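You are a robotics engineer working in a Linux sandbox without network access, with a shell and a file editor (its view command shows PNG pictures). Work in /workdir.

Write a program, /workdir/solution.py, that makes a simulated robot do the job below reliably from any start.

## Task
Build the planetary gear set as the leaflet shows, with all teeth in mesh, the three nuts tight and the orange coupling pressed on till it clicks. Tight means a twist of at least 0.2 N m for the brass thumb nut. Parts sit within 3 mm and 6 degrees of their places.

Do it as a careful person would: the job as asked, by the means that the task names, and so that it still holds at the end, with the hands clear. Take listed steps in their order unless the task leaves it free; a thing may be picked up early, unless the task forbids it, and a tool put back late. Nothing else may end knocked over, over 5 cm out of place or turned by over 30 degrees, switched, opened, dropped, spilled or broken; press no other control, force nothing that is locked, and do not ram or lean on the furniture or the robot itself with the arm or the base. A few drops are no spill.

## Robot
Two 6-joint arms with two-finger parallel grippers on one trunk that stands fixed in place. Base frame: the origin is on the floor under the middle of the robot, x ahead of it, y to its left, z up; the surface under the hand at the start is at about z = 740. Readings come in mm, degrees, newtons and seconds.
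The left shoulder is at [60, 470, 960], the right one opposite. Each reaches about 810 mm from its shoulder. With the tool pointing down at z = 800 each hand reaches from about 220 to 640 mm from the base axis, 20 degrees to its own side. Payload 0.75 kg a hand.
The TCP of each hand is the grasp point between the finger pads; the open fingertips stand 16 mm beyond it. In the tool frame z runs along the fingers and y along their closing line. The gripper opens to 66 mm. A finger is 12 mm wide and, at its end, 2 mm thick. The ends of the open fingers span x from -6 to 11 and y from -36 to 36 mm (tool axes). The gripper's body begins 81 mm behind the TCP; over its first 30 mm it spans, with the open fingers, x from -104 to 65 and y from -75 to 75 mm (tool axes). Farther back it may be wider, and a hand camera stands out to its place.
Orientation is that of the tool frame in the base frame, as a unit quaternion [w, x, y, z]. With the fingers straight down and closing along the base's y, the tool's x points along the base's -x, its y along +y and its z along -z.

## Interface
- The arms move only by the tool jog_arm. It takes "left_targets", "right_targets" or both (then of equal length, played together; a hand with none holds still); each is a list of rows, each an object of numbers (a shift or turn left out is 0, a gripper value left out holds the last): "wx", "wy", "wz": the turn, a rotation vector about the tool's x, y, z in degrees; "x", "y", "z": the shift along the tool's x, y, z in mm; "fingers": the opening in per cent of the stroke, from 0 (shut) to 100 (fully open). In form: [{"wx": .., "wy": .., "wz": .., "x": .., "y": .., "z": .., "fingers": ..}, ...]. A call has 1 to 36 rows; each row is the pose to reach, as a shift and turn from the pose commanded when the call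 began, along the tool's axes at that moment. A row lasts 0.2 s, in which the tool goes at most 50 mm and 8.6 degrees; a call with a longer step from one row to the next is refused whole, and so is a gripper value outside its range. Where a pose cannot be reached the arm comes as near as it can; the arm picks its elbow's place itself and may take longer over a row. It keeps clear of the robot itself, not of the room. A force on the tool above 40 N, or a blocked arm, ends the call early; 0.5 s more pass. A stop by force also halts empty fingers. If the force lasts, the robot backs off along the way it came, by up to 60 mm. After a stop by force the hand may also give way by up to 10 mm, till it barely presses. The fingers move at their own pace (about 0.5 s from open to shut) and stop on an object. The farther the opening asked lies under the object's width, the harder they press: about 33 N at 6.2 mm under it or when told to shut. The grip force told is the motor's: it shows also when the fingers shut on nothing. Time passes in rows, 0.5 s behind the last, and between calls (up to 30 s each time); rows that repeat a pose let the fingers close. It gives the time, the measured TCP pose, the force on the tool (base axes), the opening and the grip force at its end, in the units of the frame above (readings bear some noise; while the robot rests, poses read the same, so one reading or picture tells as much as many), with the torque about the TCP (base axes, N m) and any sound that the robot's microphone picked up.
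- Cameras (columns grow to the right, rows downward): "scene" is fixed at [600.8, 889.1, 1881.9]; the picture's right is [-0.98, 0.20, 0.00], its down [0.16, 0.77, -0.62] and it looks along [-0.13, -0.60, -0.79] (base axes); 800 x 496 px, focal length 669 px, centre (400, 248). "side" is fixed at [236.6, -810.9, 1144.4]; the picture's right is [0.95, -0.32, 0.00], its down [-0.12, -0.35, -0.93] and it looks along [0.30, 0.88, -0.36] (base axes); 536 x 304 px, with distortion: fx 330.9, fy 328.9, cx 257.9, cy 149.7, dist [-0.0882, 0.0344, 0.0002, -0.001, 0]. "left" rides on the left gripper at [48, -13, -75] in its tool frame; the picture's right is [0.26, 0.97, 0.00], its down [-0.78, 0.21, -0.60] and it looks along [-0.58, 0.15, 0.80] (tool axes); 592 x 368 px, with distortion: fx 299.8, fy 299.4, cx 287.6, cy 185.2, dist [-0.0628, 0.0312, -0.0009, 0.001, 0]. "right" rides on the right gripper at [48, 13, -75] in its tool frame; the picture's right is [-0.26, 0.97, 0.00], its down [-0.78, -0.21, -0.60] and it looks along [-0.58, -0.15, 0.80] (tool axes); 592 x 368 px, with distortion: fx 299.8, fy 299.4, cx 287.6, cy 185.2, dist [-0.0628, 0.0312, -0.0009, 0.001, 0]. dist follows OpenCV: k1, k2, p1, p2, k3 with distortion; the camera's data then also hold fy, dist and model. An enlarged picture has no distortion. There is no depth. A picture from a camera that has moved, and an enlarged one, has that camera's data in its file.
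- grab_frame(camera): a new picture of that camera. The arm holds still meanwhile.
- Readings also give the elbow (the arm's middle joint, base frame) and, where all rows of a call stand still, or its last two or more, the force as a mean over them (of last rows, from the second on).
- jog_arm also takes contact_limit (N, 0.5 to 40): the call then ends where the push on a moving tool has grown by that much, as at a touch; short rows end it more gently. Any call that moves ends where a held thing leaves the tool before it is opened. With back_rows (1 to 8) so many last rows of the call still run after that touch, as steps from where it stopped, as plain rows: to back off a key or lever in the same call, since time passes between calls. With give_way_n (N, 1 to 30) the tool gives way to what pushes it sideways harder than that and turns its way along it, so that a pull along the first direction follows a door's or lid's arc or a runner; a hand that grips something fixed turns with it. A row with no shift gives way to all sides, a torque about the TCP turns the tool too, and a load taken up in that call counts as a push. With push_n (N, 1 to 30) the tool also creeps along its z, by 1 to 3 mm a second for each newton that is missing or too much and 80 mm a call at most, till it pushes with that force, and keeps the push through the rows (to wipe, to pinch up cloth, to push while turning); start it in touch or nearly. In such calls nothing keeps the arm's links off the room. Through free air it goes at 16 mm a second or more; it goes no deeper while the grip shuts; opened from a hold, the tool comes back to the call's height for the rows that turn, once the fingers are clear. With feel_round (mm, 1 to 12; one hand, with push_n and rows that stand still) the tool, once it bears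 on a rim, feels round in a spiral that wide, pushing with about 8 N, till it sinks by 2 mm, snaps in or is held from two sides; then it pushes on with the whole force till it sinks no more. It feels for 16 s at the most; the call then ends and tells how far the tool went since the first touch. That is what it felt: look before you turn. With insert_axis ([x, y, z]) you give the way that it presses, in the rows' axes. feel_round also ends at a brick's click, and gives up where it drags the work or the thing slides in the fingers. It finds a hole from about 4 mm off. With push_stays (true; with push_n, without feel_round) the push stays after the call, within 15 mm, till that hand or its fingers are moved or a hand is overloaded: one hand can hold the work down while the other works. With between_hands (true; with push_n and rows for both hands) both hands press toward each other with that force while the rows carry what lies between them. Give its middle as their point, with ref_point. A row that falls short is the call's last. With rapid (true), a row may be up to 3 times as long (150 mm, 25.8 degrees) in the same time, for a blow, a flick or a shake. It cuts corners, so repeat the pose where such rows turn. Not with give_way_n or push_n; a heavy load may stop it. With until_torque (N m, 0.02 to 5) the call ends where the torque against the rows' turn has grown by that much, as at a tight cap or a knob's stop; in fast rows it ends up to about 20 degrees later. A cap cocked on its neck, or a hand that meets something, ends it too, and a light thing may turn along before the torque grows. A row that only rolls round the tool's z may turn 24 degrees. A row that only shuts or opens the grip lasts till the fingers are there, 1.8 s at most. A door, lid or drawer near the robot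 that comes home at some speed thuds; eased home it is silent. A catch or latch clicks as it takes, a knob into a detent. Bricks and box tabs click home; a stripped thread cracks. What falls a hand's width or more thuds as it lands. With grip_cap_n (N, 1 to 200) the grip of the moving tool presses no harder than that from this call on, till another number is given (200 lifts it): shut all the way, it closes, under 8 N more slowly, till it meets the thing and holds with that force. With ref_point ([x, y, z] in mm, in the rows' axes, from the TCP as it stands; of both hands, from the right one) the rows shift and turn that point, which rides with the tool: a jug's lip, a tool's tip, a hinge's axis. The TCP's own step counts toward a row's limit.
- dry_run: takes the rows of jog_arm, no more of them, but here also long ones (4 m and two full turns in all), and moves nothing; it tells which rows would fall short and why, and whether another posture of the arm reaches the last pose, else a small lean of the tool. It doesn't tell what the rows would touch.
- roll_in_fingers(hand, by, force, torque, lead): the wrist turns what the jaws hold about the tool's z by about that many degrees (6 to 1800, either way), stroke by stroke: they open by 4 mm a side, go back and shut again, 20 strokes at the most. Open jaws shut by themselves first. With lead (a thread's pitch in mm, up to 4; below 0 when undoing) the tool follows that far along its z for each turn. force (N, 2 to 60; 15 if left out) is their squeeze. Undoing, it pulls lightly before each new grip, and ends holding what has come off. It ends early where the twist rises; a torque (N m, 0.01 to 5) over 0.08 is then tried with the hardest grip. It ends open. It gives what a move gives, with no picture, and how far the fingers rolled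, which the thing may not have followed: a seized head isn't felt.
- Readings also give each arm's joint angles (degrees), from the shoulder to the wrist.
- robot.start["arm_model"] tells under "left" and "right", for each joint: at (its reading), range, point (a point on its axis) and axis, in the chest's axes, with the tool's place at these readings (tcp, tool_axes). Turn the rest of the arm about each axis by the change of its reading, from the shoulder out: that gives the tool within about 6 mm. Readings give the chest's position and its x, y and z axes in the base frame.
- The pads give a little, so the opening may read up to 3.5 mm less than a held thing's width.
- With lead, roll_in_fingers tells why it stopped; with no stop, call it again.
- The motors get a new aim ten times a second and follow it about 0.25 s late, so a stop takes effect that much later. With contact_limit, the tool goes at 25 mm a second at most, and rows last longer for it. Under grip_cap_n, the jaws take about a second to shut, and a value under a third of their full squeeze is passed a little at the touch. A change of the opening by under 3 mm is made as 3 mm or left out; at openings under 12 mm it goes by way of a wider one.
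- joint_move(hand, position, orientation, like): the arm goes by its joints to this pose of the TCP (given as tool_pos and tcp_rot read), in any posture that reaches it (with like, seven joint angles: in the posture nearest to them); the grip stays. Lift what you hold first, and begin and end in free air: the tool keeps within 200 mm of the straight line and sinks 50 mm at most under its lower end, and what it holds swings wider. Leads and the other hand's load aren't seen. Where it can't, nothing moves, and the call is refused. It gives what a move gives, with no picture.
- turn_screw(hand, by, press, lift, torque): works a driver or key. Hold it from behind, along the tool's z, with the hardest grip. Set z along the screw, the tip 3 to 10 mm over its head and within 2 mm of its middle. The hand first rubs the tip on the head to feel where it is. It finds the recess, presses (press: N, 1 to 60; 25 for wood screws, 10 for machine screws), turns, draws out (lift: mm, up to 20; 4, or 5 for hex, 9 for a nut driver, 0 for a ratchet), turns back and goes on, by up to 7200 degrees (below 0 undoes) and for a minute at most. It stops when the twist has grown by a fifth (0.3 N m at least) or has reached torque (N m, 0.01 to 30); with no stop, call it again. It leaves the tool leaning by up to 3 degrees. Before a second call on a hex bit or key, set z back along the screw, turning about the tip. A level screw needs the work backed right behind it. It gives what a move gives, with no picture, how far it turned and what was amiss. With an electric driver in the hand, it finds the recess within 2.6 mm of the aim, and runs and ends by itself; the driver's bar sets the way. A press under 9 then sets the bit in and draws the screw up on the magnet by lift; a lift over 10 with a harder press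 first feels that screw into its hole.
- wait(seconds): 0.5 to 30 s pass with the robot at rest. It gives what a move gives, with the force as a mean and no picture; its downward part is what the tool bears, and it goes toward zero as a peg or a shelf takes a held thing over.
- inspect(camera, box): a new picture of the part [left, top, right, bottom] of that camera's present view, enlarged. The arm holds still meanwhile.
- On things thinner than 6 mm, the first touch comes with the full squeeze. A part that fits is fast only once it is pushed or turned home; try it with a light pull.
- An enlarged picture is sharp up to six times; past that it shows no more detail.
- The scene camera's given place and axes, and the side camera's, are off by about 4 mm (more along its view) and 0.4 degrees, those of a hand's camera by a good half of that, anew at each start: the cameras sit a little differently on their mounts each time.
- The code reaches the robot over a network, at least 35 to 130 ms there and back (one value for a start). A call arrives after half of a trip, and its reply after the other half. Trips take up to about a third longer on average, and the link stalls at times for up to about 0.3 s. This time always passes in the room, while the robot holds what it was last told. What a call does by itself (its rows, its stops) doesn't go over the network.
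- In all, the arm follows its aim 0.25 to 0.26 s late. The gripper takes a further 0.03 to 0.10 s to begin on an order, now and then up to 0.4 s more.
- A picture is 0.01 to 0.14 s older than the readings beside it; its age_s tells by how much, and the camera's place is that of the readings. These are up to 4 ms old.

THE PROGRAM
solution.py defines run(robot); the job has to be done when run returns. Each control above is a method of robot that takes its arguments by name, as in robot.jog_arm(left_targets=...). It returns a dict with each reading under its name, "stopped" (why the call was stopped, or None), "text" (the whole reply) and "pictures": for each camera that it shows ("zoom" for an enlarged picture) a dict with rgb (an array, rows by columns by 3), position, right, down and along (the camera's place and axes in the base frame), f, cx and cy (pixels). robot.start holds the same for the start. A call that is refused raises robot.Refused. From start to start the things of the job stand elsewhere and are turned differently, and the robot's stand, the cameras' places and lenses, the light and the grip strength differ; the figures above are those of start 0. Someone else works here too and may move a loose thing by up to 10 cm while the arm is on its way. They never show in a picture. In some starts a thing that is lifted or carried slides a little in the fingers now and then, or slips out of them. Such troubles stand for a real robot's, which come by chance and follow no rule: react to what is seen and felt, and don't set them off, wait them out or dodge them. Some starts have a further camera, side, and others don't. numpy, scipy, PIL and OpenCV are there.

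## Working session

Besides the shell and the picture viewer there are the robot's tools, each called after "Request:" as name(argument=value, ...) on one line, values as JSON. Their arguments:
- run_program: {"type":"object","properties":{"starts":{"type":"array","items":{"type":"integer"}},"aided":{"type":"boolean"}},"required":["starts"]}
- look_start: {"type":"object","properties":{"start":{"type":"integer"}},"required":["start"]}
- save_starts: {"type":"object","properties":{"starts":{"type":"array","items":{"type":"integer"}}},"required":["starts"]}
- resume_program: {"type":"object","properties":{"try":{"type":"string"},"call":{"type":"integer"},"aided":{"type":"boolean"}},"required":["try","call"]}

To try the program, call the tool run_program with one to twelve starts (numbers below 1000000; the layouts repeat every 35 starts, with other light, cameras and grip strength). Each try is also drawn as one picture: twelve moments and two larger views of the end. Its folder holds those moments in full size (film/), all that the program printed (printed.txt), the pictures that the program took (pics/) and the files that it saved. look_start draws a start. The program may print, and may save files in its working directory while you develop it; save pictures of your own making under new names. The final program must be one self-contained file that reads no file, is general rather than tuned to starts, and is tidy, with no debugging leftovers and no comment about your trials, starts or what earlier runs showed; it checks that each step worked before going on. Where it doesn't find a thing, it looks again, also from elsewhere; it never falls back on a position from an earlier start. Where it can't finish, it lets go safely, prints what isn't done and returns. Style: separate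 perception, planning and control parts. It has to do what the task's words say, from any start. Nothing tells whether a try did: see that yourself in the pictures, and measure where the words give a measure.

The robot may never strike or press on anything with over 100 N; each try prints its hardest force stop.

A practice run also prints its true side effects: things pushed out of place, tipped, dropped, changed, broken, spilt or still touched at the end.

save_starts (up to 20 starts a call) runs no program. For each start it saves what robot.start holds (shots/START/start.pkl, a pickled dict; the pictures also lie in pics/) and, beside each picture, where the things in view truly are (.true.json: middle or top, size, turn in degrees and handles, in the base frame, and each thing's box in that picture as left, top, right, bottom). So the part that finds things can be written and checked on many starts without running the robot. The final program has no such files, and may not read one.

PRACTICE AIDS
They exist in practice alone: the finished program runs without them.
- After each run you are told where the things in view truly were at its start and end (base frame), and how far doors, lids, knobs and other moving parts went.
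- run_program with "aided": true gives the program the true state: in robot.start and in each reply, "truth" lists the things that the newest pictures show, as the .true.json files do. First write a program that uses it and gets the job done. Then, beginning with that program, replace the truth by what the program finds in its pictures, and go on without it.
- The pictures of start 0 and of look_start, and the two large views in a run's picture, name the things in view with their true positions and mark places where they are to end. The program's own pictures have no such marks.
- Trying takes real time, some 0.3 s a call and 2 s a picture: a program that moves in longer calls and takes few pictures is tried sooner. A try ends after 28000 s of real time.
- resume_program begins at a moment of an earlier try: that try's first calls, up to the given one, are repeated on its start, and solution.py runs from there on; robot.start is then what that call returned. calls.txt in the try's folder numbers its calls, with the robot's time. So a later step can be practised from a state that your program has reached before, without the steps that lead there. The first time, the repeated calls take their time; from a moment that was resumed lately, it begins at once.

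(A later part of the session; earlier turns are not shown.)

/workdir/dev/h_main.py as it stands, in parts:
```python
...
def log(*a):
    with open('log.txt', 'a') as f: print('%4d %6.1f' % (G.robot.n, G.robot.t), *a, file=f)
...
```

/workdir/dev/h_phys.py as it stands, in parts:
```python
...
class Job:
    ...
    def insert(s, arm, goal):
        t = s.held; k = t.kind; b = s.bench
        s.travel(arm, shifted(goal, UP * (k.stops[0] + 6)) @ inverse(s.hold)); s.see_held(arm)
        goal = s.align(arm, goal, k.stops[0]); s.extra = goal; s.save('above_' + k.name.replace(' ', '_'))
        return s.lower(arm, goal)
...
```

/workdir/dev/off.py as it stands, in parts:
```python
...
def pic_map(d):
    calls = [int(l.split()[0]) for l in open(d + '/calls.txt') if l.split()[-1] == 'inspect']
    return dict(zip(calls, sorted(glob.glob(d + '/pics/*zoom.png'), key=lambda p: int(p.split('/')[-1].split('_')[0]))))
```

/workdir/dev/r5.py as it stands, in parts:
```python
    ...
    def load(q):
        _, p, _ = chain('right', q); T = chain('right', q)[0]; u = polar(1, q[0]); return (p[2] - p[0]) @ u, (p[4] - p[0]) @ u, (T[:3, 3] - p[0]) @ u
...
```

```bash
cd /workdir; for s in 16 18; do echo == $s; grep scanned runs/037_start$s/log.txt | awk '{printf "%s:%s:%s ", $2,$4,$NF} END {print ""}' | cut -c1-2500; grep SETUP runs/037_start$s/log.txt; grep identify runs/037_start$s/log.txt | grep -v ' None ' | cut -c1-190 | sed 's/\([0-9]\.[0-9][0-9]\)[0-9]*/\1/g'; done
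```

```text
== 16
45.1:left:10 62.1:left:10 70.8:left:10 77.0:left:9 87.3:left:7 97.4:left:7 106.2:left:7 114.5:left:6 121.7:left:5 130.5:left:5 135.2:left:4 143.7:left:4 152.3:left:4 160.6:left:3 167.2:left:2 176.3:left:2 184.4:left:2 190.7:left:0 200.1:left:0 206.2:left:0 214.7:left:0 223.1:left:0 232.2:left:0 239.8:left:0 247.5:left:0 251.8:left:0 257.6:left:0 264.4:left:0 268.7:left:0 272.0:left:0 277.1:left:0 283.7:left:0 289.4:left:0 295.2:left:0 301.4:left:0 305.0:left:0 308.6:left:0 312.9:left:0 318.4:left:0 325.2:left:0 331.0:left:0 339.3:left:0 345.2:left:0 353.7:left:0 361.0:left:0 367.0:left:0 372.0:left:0 381.5:left:0 394.9:left:0 403.6:left:0 414.9:left:0 425.0:left:0 432.9:left:0 443.5:left:0 451.6:left:0 461.1:left:0 466.2:left:0 472.7:left:0 477.9:left:0 483.0:left:0 488.6:left:0 492.6:left:0 499.2:left:0 507.8:left:0 511.0:left:0 516.3:left:0 523.3:left:0 531.0:left:0 538.3:left:0 545.7:left:0 557.0:left:0 562.1:left:0 566.9:left:0 570.8:left:0 575.6:left:0 584.6:left:0 590.4:left:0 597.5:left:0 602.2:left:0 606.6:left:0 616.0:left:0 622.0:left:0 627.5:left:0 638.0:left:0 649.4:left:0 661.3:left:0 670.3:left:0 685.9:left:0 694.6:left:0 698.9:left:0 701.8:left:0 704.6:left:0 710.9:left:0 718.6:left:0 726.9:left:0 735.9:left:0 746.4:left:0 753.1:left:0 761.3:left:0 766.7:left:0 776.6:left:0 816.9:right:0 830.5:right:0 838.9:right:0 846.0:right:0 855.0:right:0 862.6:right:0 870.2:right:0 880.0:right:0 892.2:right:0 898.5:right:0 907.9:right:0 916.8:right:0 925.3:right:0 936.0:right:0 945.3:right:0 952.4:right:0 965.2:right:0 975.4:right:0 980.2:right:0 984.8:right:0 993.8:right:0 1002.0:right:0 1005.7:right:0 1011.9:right:0 1015.8:right:0 1025.2:right:0 1033.2:right:0 1043.2:right:0 1048.6:right:0 1055.3:right:0 1063.2:right:0 1071.9:right:0 1080.8:right:0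 1088.8:right:0 1096.2:right:0 1103.3:right:0 1110.2:right:0 1120.5:right:0 1127.4:right:0 1135.4:right:0 1146.1:right:0 1156.1:right:0 1166.8:right:0 1176.3:right:0 1188.0:right:0 1193.6:right:0 1198.0:right:0 1206.3:right:0 1214.2:right:0 1219.4:right:0 1223.9:right:0 1233.6:right:0 1243.7:right:0 1256.2:right:0 1265.0:right:0 1272.1:right:0 1280.0:right:0 1287.7:right:0 1296.3:right:0 1299.5:right:0 1308.1:right:0 1312.6:right:0 1317.5:right:0 1327.4:right:0 1337.9:right:0 1348.8:right:0 1358.0:right:0 1364.4:right:0 1369.8:right:0 1376.8:right:0 1381.5:right:0 1385.8:right:0 1391.1:right:0 1398.6:right:0 1405.8:right:0 1411.7:right:0 1419.7:right:0 1425.1:right:0 1434.3:right:0 1443.0:right:0 1448.2:righ
1527 1652.4 SETUP right missing [] 27
  23   45.1 identify (548 187) a12083 r160 parts block [-0.5, 0.5] | planet carrier 0.61 n226 parts block 0.55 n69 carrier top 0.48 n181 1.8s
  26   45.1 identify (545 228) a1584 r47 planet carrier [-0.20, 0.34] | planet carrier 0.60 n226 planet pin 0.47 n82 bronze bush 0.39 n98 1.3s
  28   45.1 identify (644 313) a1116 r27 planet gear [-0.12, 0.25] | planet gear 0.75 n83 planet pin 0.34 n78 thumb nut 0.30 n80 0.5s
  29   45.1 identify (470 330) a1016 r26 planet gear [-0.02, 0.07] | planet gear 0.76 n86 thumb nut 0.29 n80 planet pin 0.25 n82 0.4s
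  30   45.1 identify (358 224) a814 r25 planet gear [-0.05, 0.14] | planet gear 0.72 n89 bronze bush 0.31 n106 sun gear shaft 0.30 n137 0.4s
  31   45.1 identify (471 245) a583 r19 bronze bush [0.21, -0.37] | bronze bush 0.61 n98 planet pin 0.43 n82 planet gear 0.31 n86 0.6s
  33   45.1 identify (284 92) a499 r19 bronze bush [0.01, -0.23] | bronze bush 0.61 n100 planet pin 0.43 n82 thumb nut 0.30 n80 0.5s
  34   45.1 identify (258 189) a148 r11 planet pin [-0.14, 0.20] | planet pin 0.56 n82 thumb nut 0.19 n63 bronze bush 0.16 n102 0.3s
  43   62.1 identify (445 153) a813 r23 thumb nut [0.09, -0.64] | thumb nut 0.60 n80 planet gear 0.29 n86 planet pin 0.23 n83 0.5s
  53   77.0 identify (493 -244) a8033 r136 ring gear [-0.12, 0.23] | ring gear 0.72 n132 orange coupling 0.41 n55 sun gear shaft 0.32 n121 1.0s
  63   87.3 identify (347 -241) a8503 r124 housing cover [-0.36, 0.12] | housing cover 0.68 n158 ring gear 0.55 n97 orange coupling 0.37 n100 0.9s
  65   87.3 identify (366 -33) a417 r19 planet pin [-0.11, 0.20] | planet pin 0.68 n82 thumb nut 0.20 n80 bronze bush 0.19 n99 0.5s
  66   87.3 identify (361 11) a382 r18 planet pin [-0.12, 0.21] | planet pin 0.69 n83 bronze bush 0.20 n99 thumb nut 0.20 n80 0.5s
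  84  106.2 identify (355 107) a901 r25 thumb nut [0.09, -0.64] | thumb nut 0.60 n80 planet gear 0.32 n85 planet pin 0.26 n83 0.6s
  89  114.5 identify (267 14) a1377 r77 sun gear shaft [-0.01, 0.10] | sun gear shaft 0.70 n129 planet pin 0.62 n82 orange coupling 0.56 n23 0.7s
  97  121.7 identify (299 -50) a1836 r36 large bearing [-0.10, 0.20] | large bearing 0.68 n181 orange coupling 0.54 n107 planet pin 0.38 n83 0.9s
 109  135.2 identify (599 -362) a2324 r48 carrier top [-0.18, 0.37] | carrier top 0.77 n175 planet gear 0.40 n80 thumb nut 0.39 n80 0.8s
 132  160.6 identify (356 -116) a603 r21 bronze bush [0.18, -0.36] | bronze bush 0.58 n99 planet pin 0.49 n82 planet gear 0.30 n86 0.7s
 139  167.2 identify (464 -328) a1072 r28 thumb nut [0.07, -0.54] | thumb nut 0.57 n80 planet gear 0.34 n80 bronze bush 0.28 n99 0.6s
 162  190.7 identify (386 -487) a1858 r37 orange coupling [0.25, -0.10] | orange coupling 0.79 n98 thumb nut 0.34 n80 planet gear 0.31 n80 0.8s
 163  190.7 identify (510 -412) a1318 r29 small bearing [0.54, 0.05] | small bearing 0.73 n174 planet gear 0.47 n80 orange coupling 0.42 n100 0.8s
 700  816.9 identify (473 -319) a188 r18 thumb nut [0.07, -0.64] | thumb nut 0.75 n76 planet gear 0.29 n83 planet pin 0.24 n71 0.5s
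 702  816.9 identify (528 -407) a135 r14 small bearing [0.62, 0.01] | small bearing 0.85 n166 planet gear 0.33 n82 orange coupling 0.25 n107 0.6s
 707  816.9 identify (369 -114) a39 r9 bronze bush [0.21, -0.40] | bronze bush 0.83 n82 planet pin 0.41 n74 thumb nut 0.29 n72 0.1s
 712  830.5 identify (413 -476) a181 r20 orange coupling [0.17, -0.15] | orange coupling 0.73 n78 thumb nut 0.39 n23 planet gear 0.32 n21 0.3s
 722  838.9 identify (678 10) a1367 r78 planet gear [-0.12, 0.17] | planet gear 0.57 n53 thumb nut 0.52 n42 bronze bush 0.41 n56 1.3s
 767  880.0 identify (617 -349) a534 r37 carrier top [-0.20, 0.37] | carrier top 0.89 n163 planet pin 0.43 n80 planet gear 0.37 n82 1.0s
 874  984.8 identify (548 140) a2796 r64 parts block [-0.50, 0.49] | parts block 0.97 n53 bronze bush 0.36 n98 orange coupling 0.22 n107 1.9s
 884  993.8 identify (536 153) a3167 r93 parts block [-0.50, 0.50] | parts block 0.96 n58 thumb nut 0.92 n9 planet gear 0.73 n17 2.0s
 925 1025.2 identify (649 342) a69 r9 planet gear [-0.15, 0.28] | planet gear 0.80 n80 thumb nut 0.35 n76 small bearing 0.31 n97 0.2s
1060 1156.1 identify (238 -169) a1225 r77 planet pin [-0.01, 0.14] | planet pin 0.55 n29 orange coupling 0.41 n39 bronze bush 0.35 n66 0.9s
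1158 1233.6 identify (378 -26) a39 r7 planet pin [-0.15, 0.25] | planet pin 0.78 n55 bronze bush 0.31 n59 thumb nut 0.19 n57 0.1s
1180 1265.0 identify (760 -175) a11845 r139 parts block [-0.17, 0.28] | parts block 0.56 n35 carrier top 0.45 n110 sun gear shaft 0.36 n74 1.4s
1226 1317.5 identify (786 -228) a8838 r193 parts block [-0.12, 0.20] | parts block 0.59 n43 sun gear shaft 0.43 n39 orange coupling 0.41 n72 1.9s
1397 1503.2 identify (690 108) a3307 r101 planet gear [-0.20, 0.17] | planet gear 0.63 n42 orange coupling 0.59 n45 thumb nut 0.56 n32 1.8s
== 18
40.0:left:9 51.4:left:6 58.8:left:6 64.7:left:6 72.5:left:5 79.0:left:4 84.9:left:4 90.7:left:4 93.8:left:3 97.7:left:2 102.8:left:2 108.5:left:2 112.1:left:2 117.2:left:2 122.0:left:0 126.7:left:0 130.1:left:0 137.0:left:0 143.1:left:0 150.1:left:0 153.1:left:0 156.9:left:0 160.0:left:0 164.7:left:0 169.8:left:0 178.1:left:0 183.0:left:0 187.0:left:0 189.3:left:0 192.1:left:0 195.0:left:0 202.0:left:0 205.9:left:0 209.1:left:0 213.7:left:0 217.8:left:0 222.6:left:0 226.8:left:0 229.8:left:0 232.8:left:0 238.2:left:0 243.3:left:0 252.3:left:0 259.8:left:0 264.8:left:0 268.7:left:0 273.3:left:0 276.6:left:0 281.6:left:0 286.6:left:0 292.7:left:0 300.6:left:0 308.0:left:0 310.9:left:0 313.3:left:0 316.6:left:0 323.0:left:0 327.2:left:0 333.1:left:0 338.1:left:0 343.7:left:0 346.9:left:0 351.9:left:0 358.2:left:0 364.2:left:0 370.7:left:0 375.4:left:0 379.9:left:0 384.5:left:0 389.5:left:0 394.3:left:0 399.6:left:0 402.3:left:0 406.2:left:0 411.7:left:0 416.5:left:0 419.2:left:0 425.6:left:0 430.1:left:0 434.4:left:0 441.2:left:0 444.9:left:0 449.1:left:0 454.8:left:0 461.7:left:0 468.0:left:0 474.2:left:0 478.9:left:0 482.1:left:0 486.0:left:0 491.9:left:0 497.3:left:0 503.2:left:0 507.3:left:0 510.2:left:0 513.1:left:0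 520.9:left:0 526.1:left:0 530.3:left:0 538.6:left:0 543.5:left:0 546.4:left:0 550.3:left:0 553.9:left:0 558.6:left:0 563.9:left:0 567.5:left:0 573.6:left:0 577.4:left:0 582.0:left:0 589.5:left:0 593.9:left:0 597.4:left:0 601.8:left:0 606.8:left:0 611.5:left:0 616.8:left:0 621.5:left:0 628.5:left:0 634.4:left:0 642.1:left:0 646.6:left:0 651.8:left:0 658.8:left:0 663.8:left:0 673.0:left:0 680.6:left:0 687.2:left:0 692.6:left:0 696.8:left:0 699.6:left:0 706.2:left:0 712.8:left:0 719.8:left:0 724.5:left:0 731.1:left:0 736.4:left:0 740.4:left:0 746.0:left:0 750.2:left:0 755.2:left:0 760.9:left:0 763.7:left:0 767.7:left:0 772.6:left:0 813.3:right:0 819.3:right:0 826.1:right:0 830.2:right:0 836.8:right:0 842.5:right:0 848.2:right:0 851.9:right:0 857.1:right:0 863.7:right:0 867.5:right:0 873.6:right:0 879.1:right:0 882.0:right:0 886.4:right:0 891.2:right:0 896.9:right:0 904.4:right:0 908.7:right:0 915.5:right:0 923.7:right:0 932.4:right:0 939.7:right:0 943.0:right:0 948.7:right:0 957.0:right:0 963.8:right:0 968.5:right:0 977.6:right:0 980.2:right:0 988.0:right:0 992.0:right:0 995.0:right:0 998.9:right:0 1003.8:right:0 1010.4:right:0 1016.5:right:0 1019.2:right:0 1025.5:right:0 1029.8:right:0 1035.0:right:0 1038.2:right:0 1040.8:right:0 1046.0:right:0
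1352 1498.0 SETUP left missing [] 23
  20   40.0 identify (619 308) a13068 r125 parts block [-0.5, 0.49] | parts block 0.81 n86 sun gear shaft 0.66 n129 carrier top 0.26 n180 1.0s
  21   40.0 identify (771 243) a3725 r54 planet carrier [-0.23, 0.43] | planet carrier 0.66 n201 bronze bush 0.32 n99 planet gear 0.30 n80 1.1s
  22   40.0 identify (472 352) a1555 r32 large bearing [-0.10, 0.25] | large bearing 0.78 n180 orange coupling 0.36 n107 planet gear 0.30 n85 0.8s
  23   40.0 identify (580 266) a1040 r28 sun gear shaft [-0.01, 0.07] | sun gear shaft 0.64 n116 thumb nut 0.34 n80 planet gear 0.27 n84 0.5s
  24   40.0 identify (411 249) a943 r26 planet gear [-0.07, 0.15] | planet gear 0.81 n87 planet pin 0.28 n82 bronze bush 0.25 n100 0.5s
  25   40.0 identify (575 391) a646 r21 bronze bush [0.21, -0.36] | bronze bush 0.60 n99 planet pin 0.28 n80 planet gear 0.25 n84 0.5s
  26   40.0 identify (520 245) a620 r20 bronze bush [0.21, -0.37] | bronze bush 0.63 n98 planet pin 0.44 n82 thumb nut 0.26 n80 0.6s
  27   40.0 identify (446 163) a255 r15 planet pin [-0.12, 0.23] | planet pin 0.68 n82 bronze bush 0.23 n99 thumb nut 0.17 n80 0.3s
  28   40.0 identify (479 228) a163 r11 planet pin [-0.12, 0.25] | planet pin 0.63 n82 thumb nut 0.16 n80 bronze bush 0.16 n99 0.3s
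  35   51.4 identify (617 -163) a7154 r134 ring gear [-0.15, 0.28] | ring gear 0.74 n149 housing cover 0.44 n195 large bearing 0.32 n176 1.1s
  36   51.4 identify (401 393) a1049 r27 planet gear [-0.07, 0.17] | planet gear 0.81 n86 thumb nut 0.29 n80 planet pin 0.25 n82 0.4s
  37   51.4 identify (447 96) a919 r24 thumb nut [0.07, -0.64] | thumb nut 0.68 n80 planet gear 0.33 n86 planet pin 0.20 n83 0.5s
  38   51.4 identify (501 467) a680 r22 bronze bush [0.21, -0.36] | bronze bush 0.59 n98 planet pin 0.36 n82 planet gear 0.26 n84 0.5s
  39   51.4 identify (462 -2) a449 r20 planet pin [-0.14, 0.25] | planet pin 0.73 n80 bronze bush 0.24 n99 thumb nut 0.17 n80 0.5s
  63   72.5 identify (464 -149) a8301 r121 housing cover [-0.41, 0.11] | housing cover 0.74 n164 ring gear 0.55 n105 orange coupling 0.38 n87 1.0s
  70   79.0 identify (409 -1) a1137 r27 planet gear [-0.09, 0.20] | planet gear 0.76 n85 planet pin 0.32 n83 thumb nut 0.29 n80 0.6s
  71   79.0 identify (405 -307) a1048 r26 thumb nut [0.10, -0.52] | thumb nut 0.66 n80 planet gear 0.36 n80 sun gear shaft 0.32 n59 0.5s
  87   93.8 identify (361 114) a873 r24 thumb nut [0.03, -0.50] | thumb nut 0.63 n80 planet gear 0.27 n87 bronze bush 0.22 n98 0.4s
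  92   97.7 identify (660 -301) a1489 r78 carrier top [-0.18, 0.34] | carrier top 0.74 n89 sun gear shaft 0.43 n31 thumb nut 0.42 n62 0.6s
 117  122.0 identify (553 -386) a1867 r37 orange coupling [0.18, -0.07] | orange coupling 0.67 n99 planet gear 0.23 n80 bronze bush 0.22 n99 0.7s
 118  122.0 identify (537 -292) a1301 r29 small bearing [0.58, 0.02] | small bearing 0.76 n177 planet gear 0.44 n80 bronze bush 0.39 n99 0.8s
 795  851.9 identify (405 -292) a52 r10 thumb nut [0.09, -0.64] | thumb nut 0.78 n76 planet pin 0.22 n70 bronze bush 0.16 n86 0.1s
1210 1335.8 identify (770 -194) a3803 r97 planet gear [-0.31, 0.07] | planet gear 0.58 n44 parts block 0.47 n20 orange coupling 0.39 n43 1.3s
```

View /workdir/runs/037_start16/map.png

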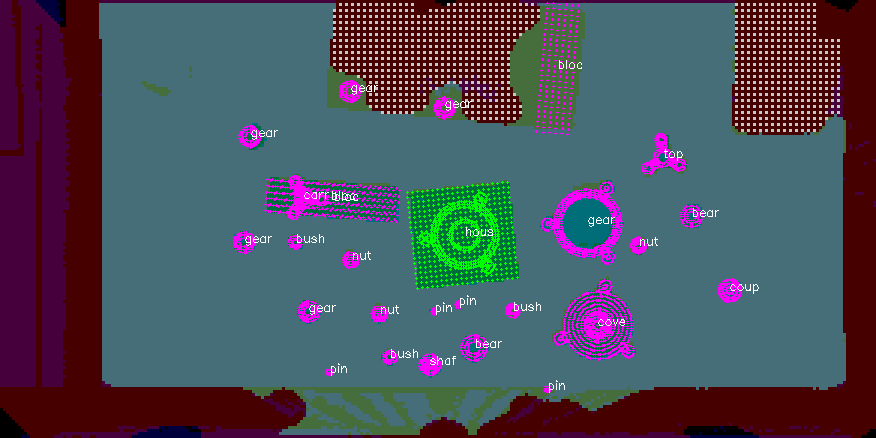

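```bash
cd /workdir; cat dev/tools.py dev/tile.py dev/t5.py | head -80; cat > /tmp/w.py <<'E'
import sys; sys.path.insert(0,'/workdir/dev')
from off import *
d='runs/037_start16'; pm=pic_map(d)
L=[l.split() for l in open(d+'/log.txt')]
wides=[c for c in pm if abs(json.load(open(pm[c][:-4]+'.json'))['f']-300)<30]
print(len(wides), wides[:24])
ims=[cv2.resize(cv2.imread(pm[c]),(444,276)) for c in wides[1:13]]
print(cv2.imread(pm[wides[1]]).shape)
cv2.imwrite('v/a.png', np.vstack([np.hstack(ims[i:i+3]) for i in range(0,12,3)]))
E
OMP_NUM_THREADS=1 python /tmp/w.py; du -sh runs/037_start16; df -h . | tail -1
```

```text
np.set_printoptions(linewidth=200, suppress=True, precision=2)
def draw(picture, shape, placed, image=None, colour=(255, 0, 255), hiders=()):
    image = picture.rgb[:, :, ::-1].copy() if image is None else image
    _, pixels, normals, seen = picture.outline(shape, placed, hiders)
    for p in pixels[seen & picture.inside(pixels)]:
        cv2.circle(image, tuple(np.round(p * 8).astype(int)), 7, colour, -1, cv2.LINE_AA, 3)
    return image
def tile(ims, cols, out, scale=1):
    h, w = ims[0].shape[:2]; h = int(h * scale); w = int(w * scale)
    L = [cv2.resize(i, (w, h), interpolation=cv2.INTER_AREA) for i in ims]
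    while len(L) % cols: L.append(L[0] * 0)
    cv2.imwrite(out, np.vstack([np.hstack(L[i:i + cols]) for i in range(0, len(L), cols)]))
import sys, cv2, numpy as np
# tile.py out cols scale files...
out,cols,sc=sys.argv[1],int(sys.argv[2]),float(sys.argv[3]); fs=sys.argv[4:]
ims=[cv2.imread(f) for f in fs]
h,w=ims[0].shape[:2]; h=int(h*sc); w=int(w*sc)
L=[]
for f,im in zip(fs,ims):
    im=cv2.resize(im,(w,h),interpolation=cv2.INTER_AREA if sc<1 else cv2.INTER_CUBIC)
    cv2.putText(im,f.split('/')[-1][:-4],(4,14),0,0.5,(0,255,255),1); L.append(im)
while len(L)%cols: L.append(L[0]*0)
cv2.imwrite(out,np.vstack([np.hstack(L[i:i+cols]) for i in range(0,len(L),cols)]))
from off import *
import time
for k in map(int, sys.argv[1:]):
    d = f'/workdir/runs/036_start{k}'; st = pickle.load(open(d + '/survey.pkl', 'rb'))
    models = {s: ArmModel(s) for s in ('left', 'right')}
    for m, e in zip(models.values(), st['errors']): m.adopt(e)
    b = Bench(list(models.values())); H = Thing(HOUSING, st['housing']); H.mounted = True; b.things = [H]; b.housing = H; ims = []
    for view in st['tiles']:
        P = [load_pic(pic_map(d)[n], models[side]) for side, n in view]; wide = P[0]; im = wide.rgb[:, :, ::-1].copy(); tried = []
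        while True:
            q = next((q for q in strange_patches(wide, b.things) if all(np.linalg.norm(q.spot - t) > 6 for t in tried)), None)
            if q is None: break
            tried.append(q.spot); close = max(P, key=lambda p: p.inside(p.pixels(q.spot + np.array([polar(q.radius, a) for a in range(0, 360, 45)]))).all() * p.f - p.f / 1e3)
            t0 = time.time(); t = identify(b, wide, close, q); px = tuple(int(v) for v in wide.pixels(q.spot))
            cv2.circle(im, px, int(q.radius * wide.scale(q.spot)), (0, 255, 0) if t else (0, 0, 255), 1)
            if t: b.add(t); cv2.putText(im, t.kind.name.split()[-1], px, 0, 0.5, (255, 0, 255), 1)
        b.table.note(wide, b.things); ims.append(im)
    b.table.conclude(b.things); T = b.table
    m = np.dstack([T.bare * 120, (T.room > 0) * 120, T.searched * 100]).astype(np.uint8); m[T.index(T.clutter)] = 255
    for t in b.things: m[T.index(t.crown)] = (255, 0, 255)
    ims.append(cv2.resize(m[::-1, ::-1], im.shape[1::-1], interpolation=cv2.INTER_NEAREST)); tile(ims, 4, f'/workdir/v/a{k}.png', 0.8)
    truth = json.load(open(f'/workdir/shots/{k}/pics/000_scene.true.json'))['things']
    print(k, 'missing', [x.name for x in b.missing()])
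    for t in b.things:
        c = [np.linalg.norm(np.array(x['centre'][:2]) - t.position[:2]) for x in truth if x['name'] == t.kind.name]
        print('  ', t.kind.name, t.position - [0, 0, 740], 'tilt %.0f' % angle_between(UP, t.pose[:3, 2]), '%.0f' % min(c, default=-1), end=';')
    print()
217 [6, 8, 19, 21, 39, 46, 51, 61, 71, 80, 87, 94, 102, 106, 114, 123, 130, 136, 144, 152, 158, 167, 172, 179]
(373, 592, 3)
477M	runs/037_start16
/dev/vda        252G  3.3G   78G   4% /
```

View /workdir/v/a.png

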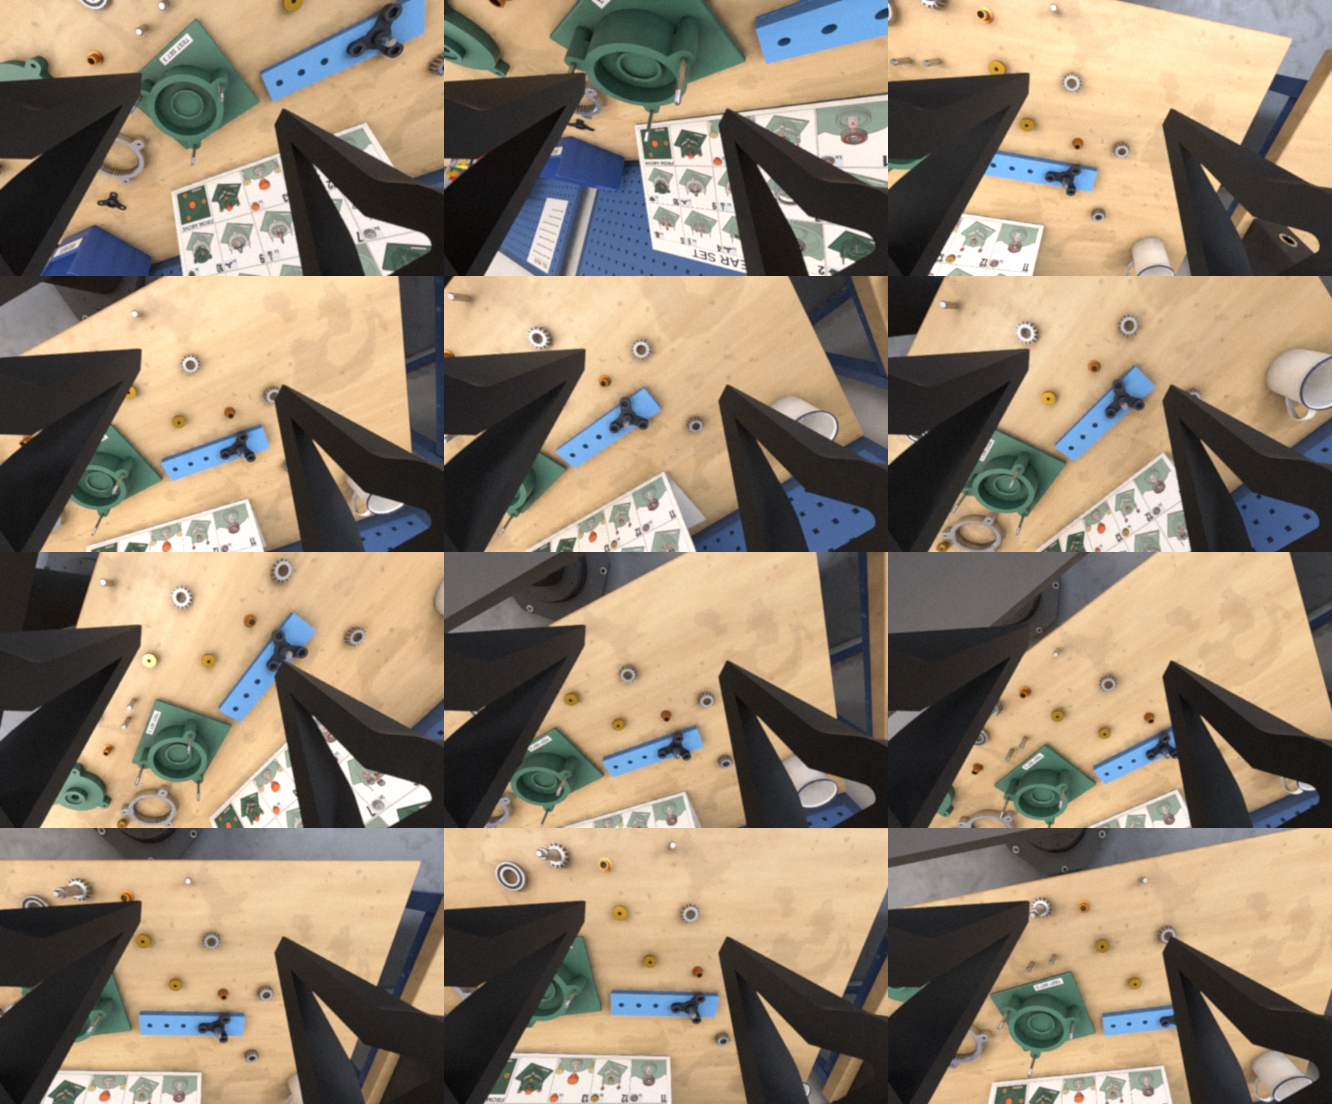

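```bash
cd /workdir; d=runs/037_start16/d; e=runs/037_start18/d; python dev/tile.py v/a.png 3 0.75 $d/0023_id.jpg $d/0026_id.jpg $d/0064_id.jpg $d/0041_id.jpg $e/0020_id.jpg $e/0021_id.jpg
```

```text
(no output)
```

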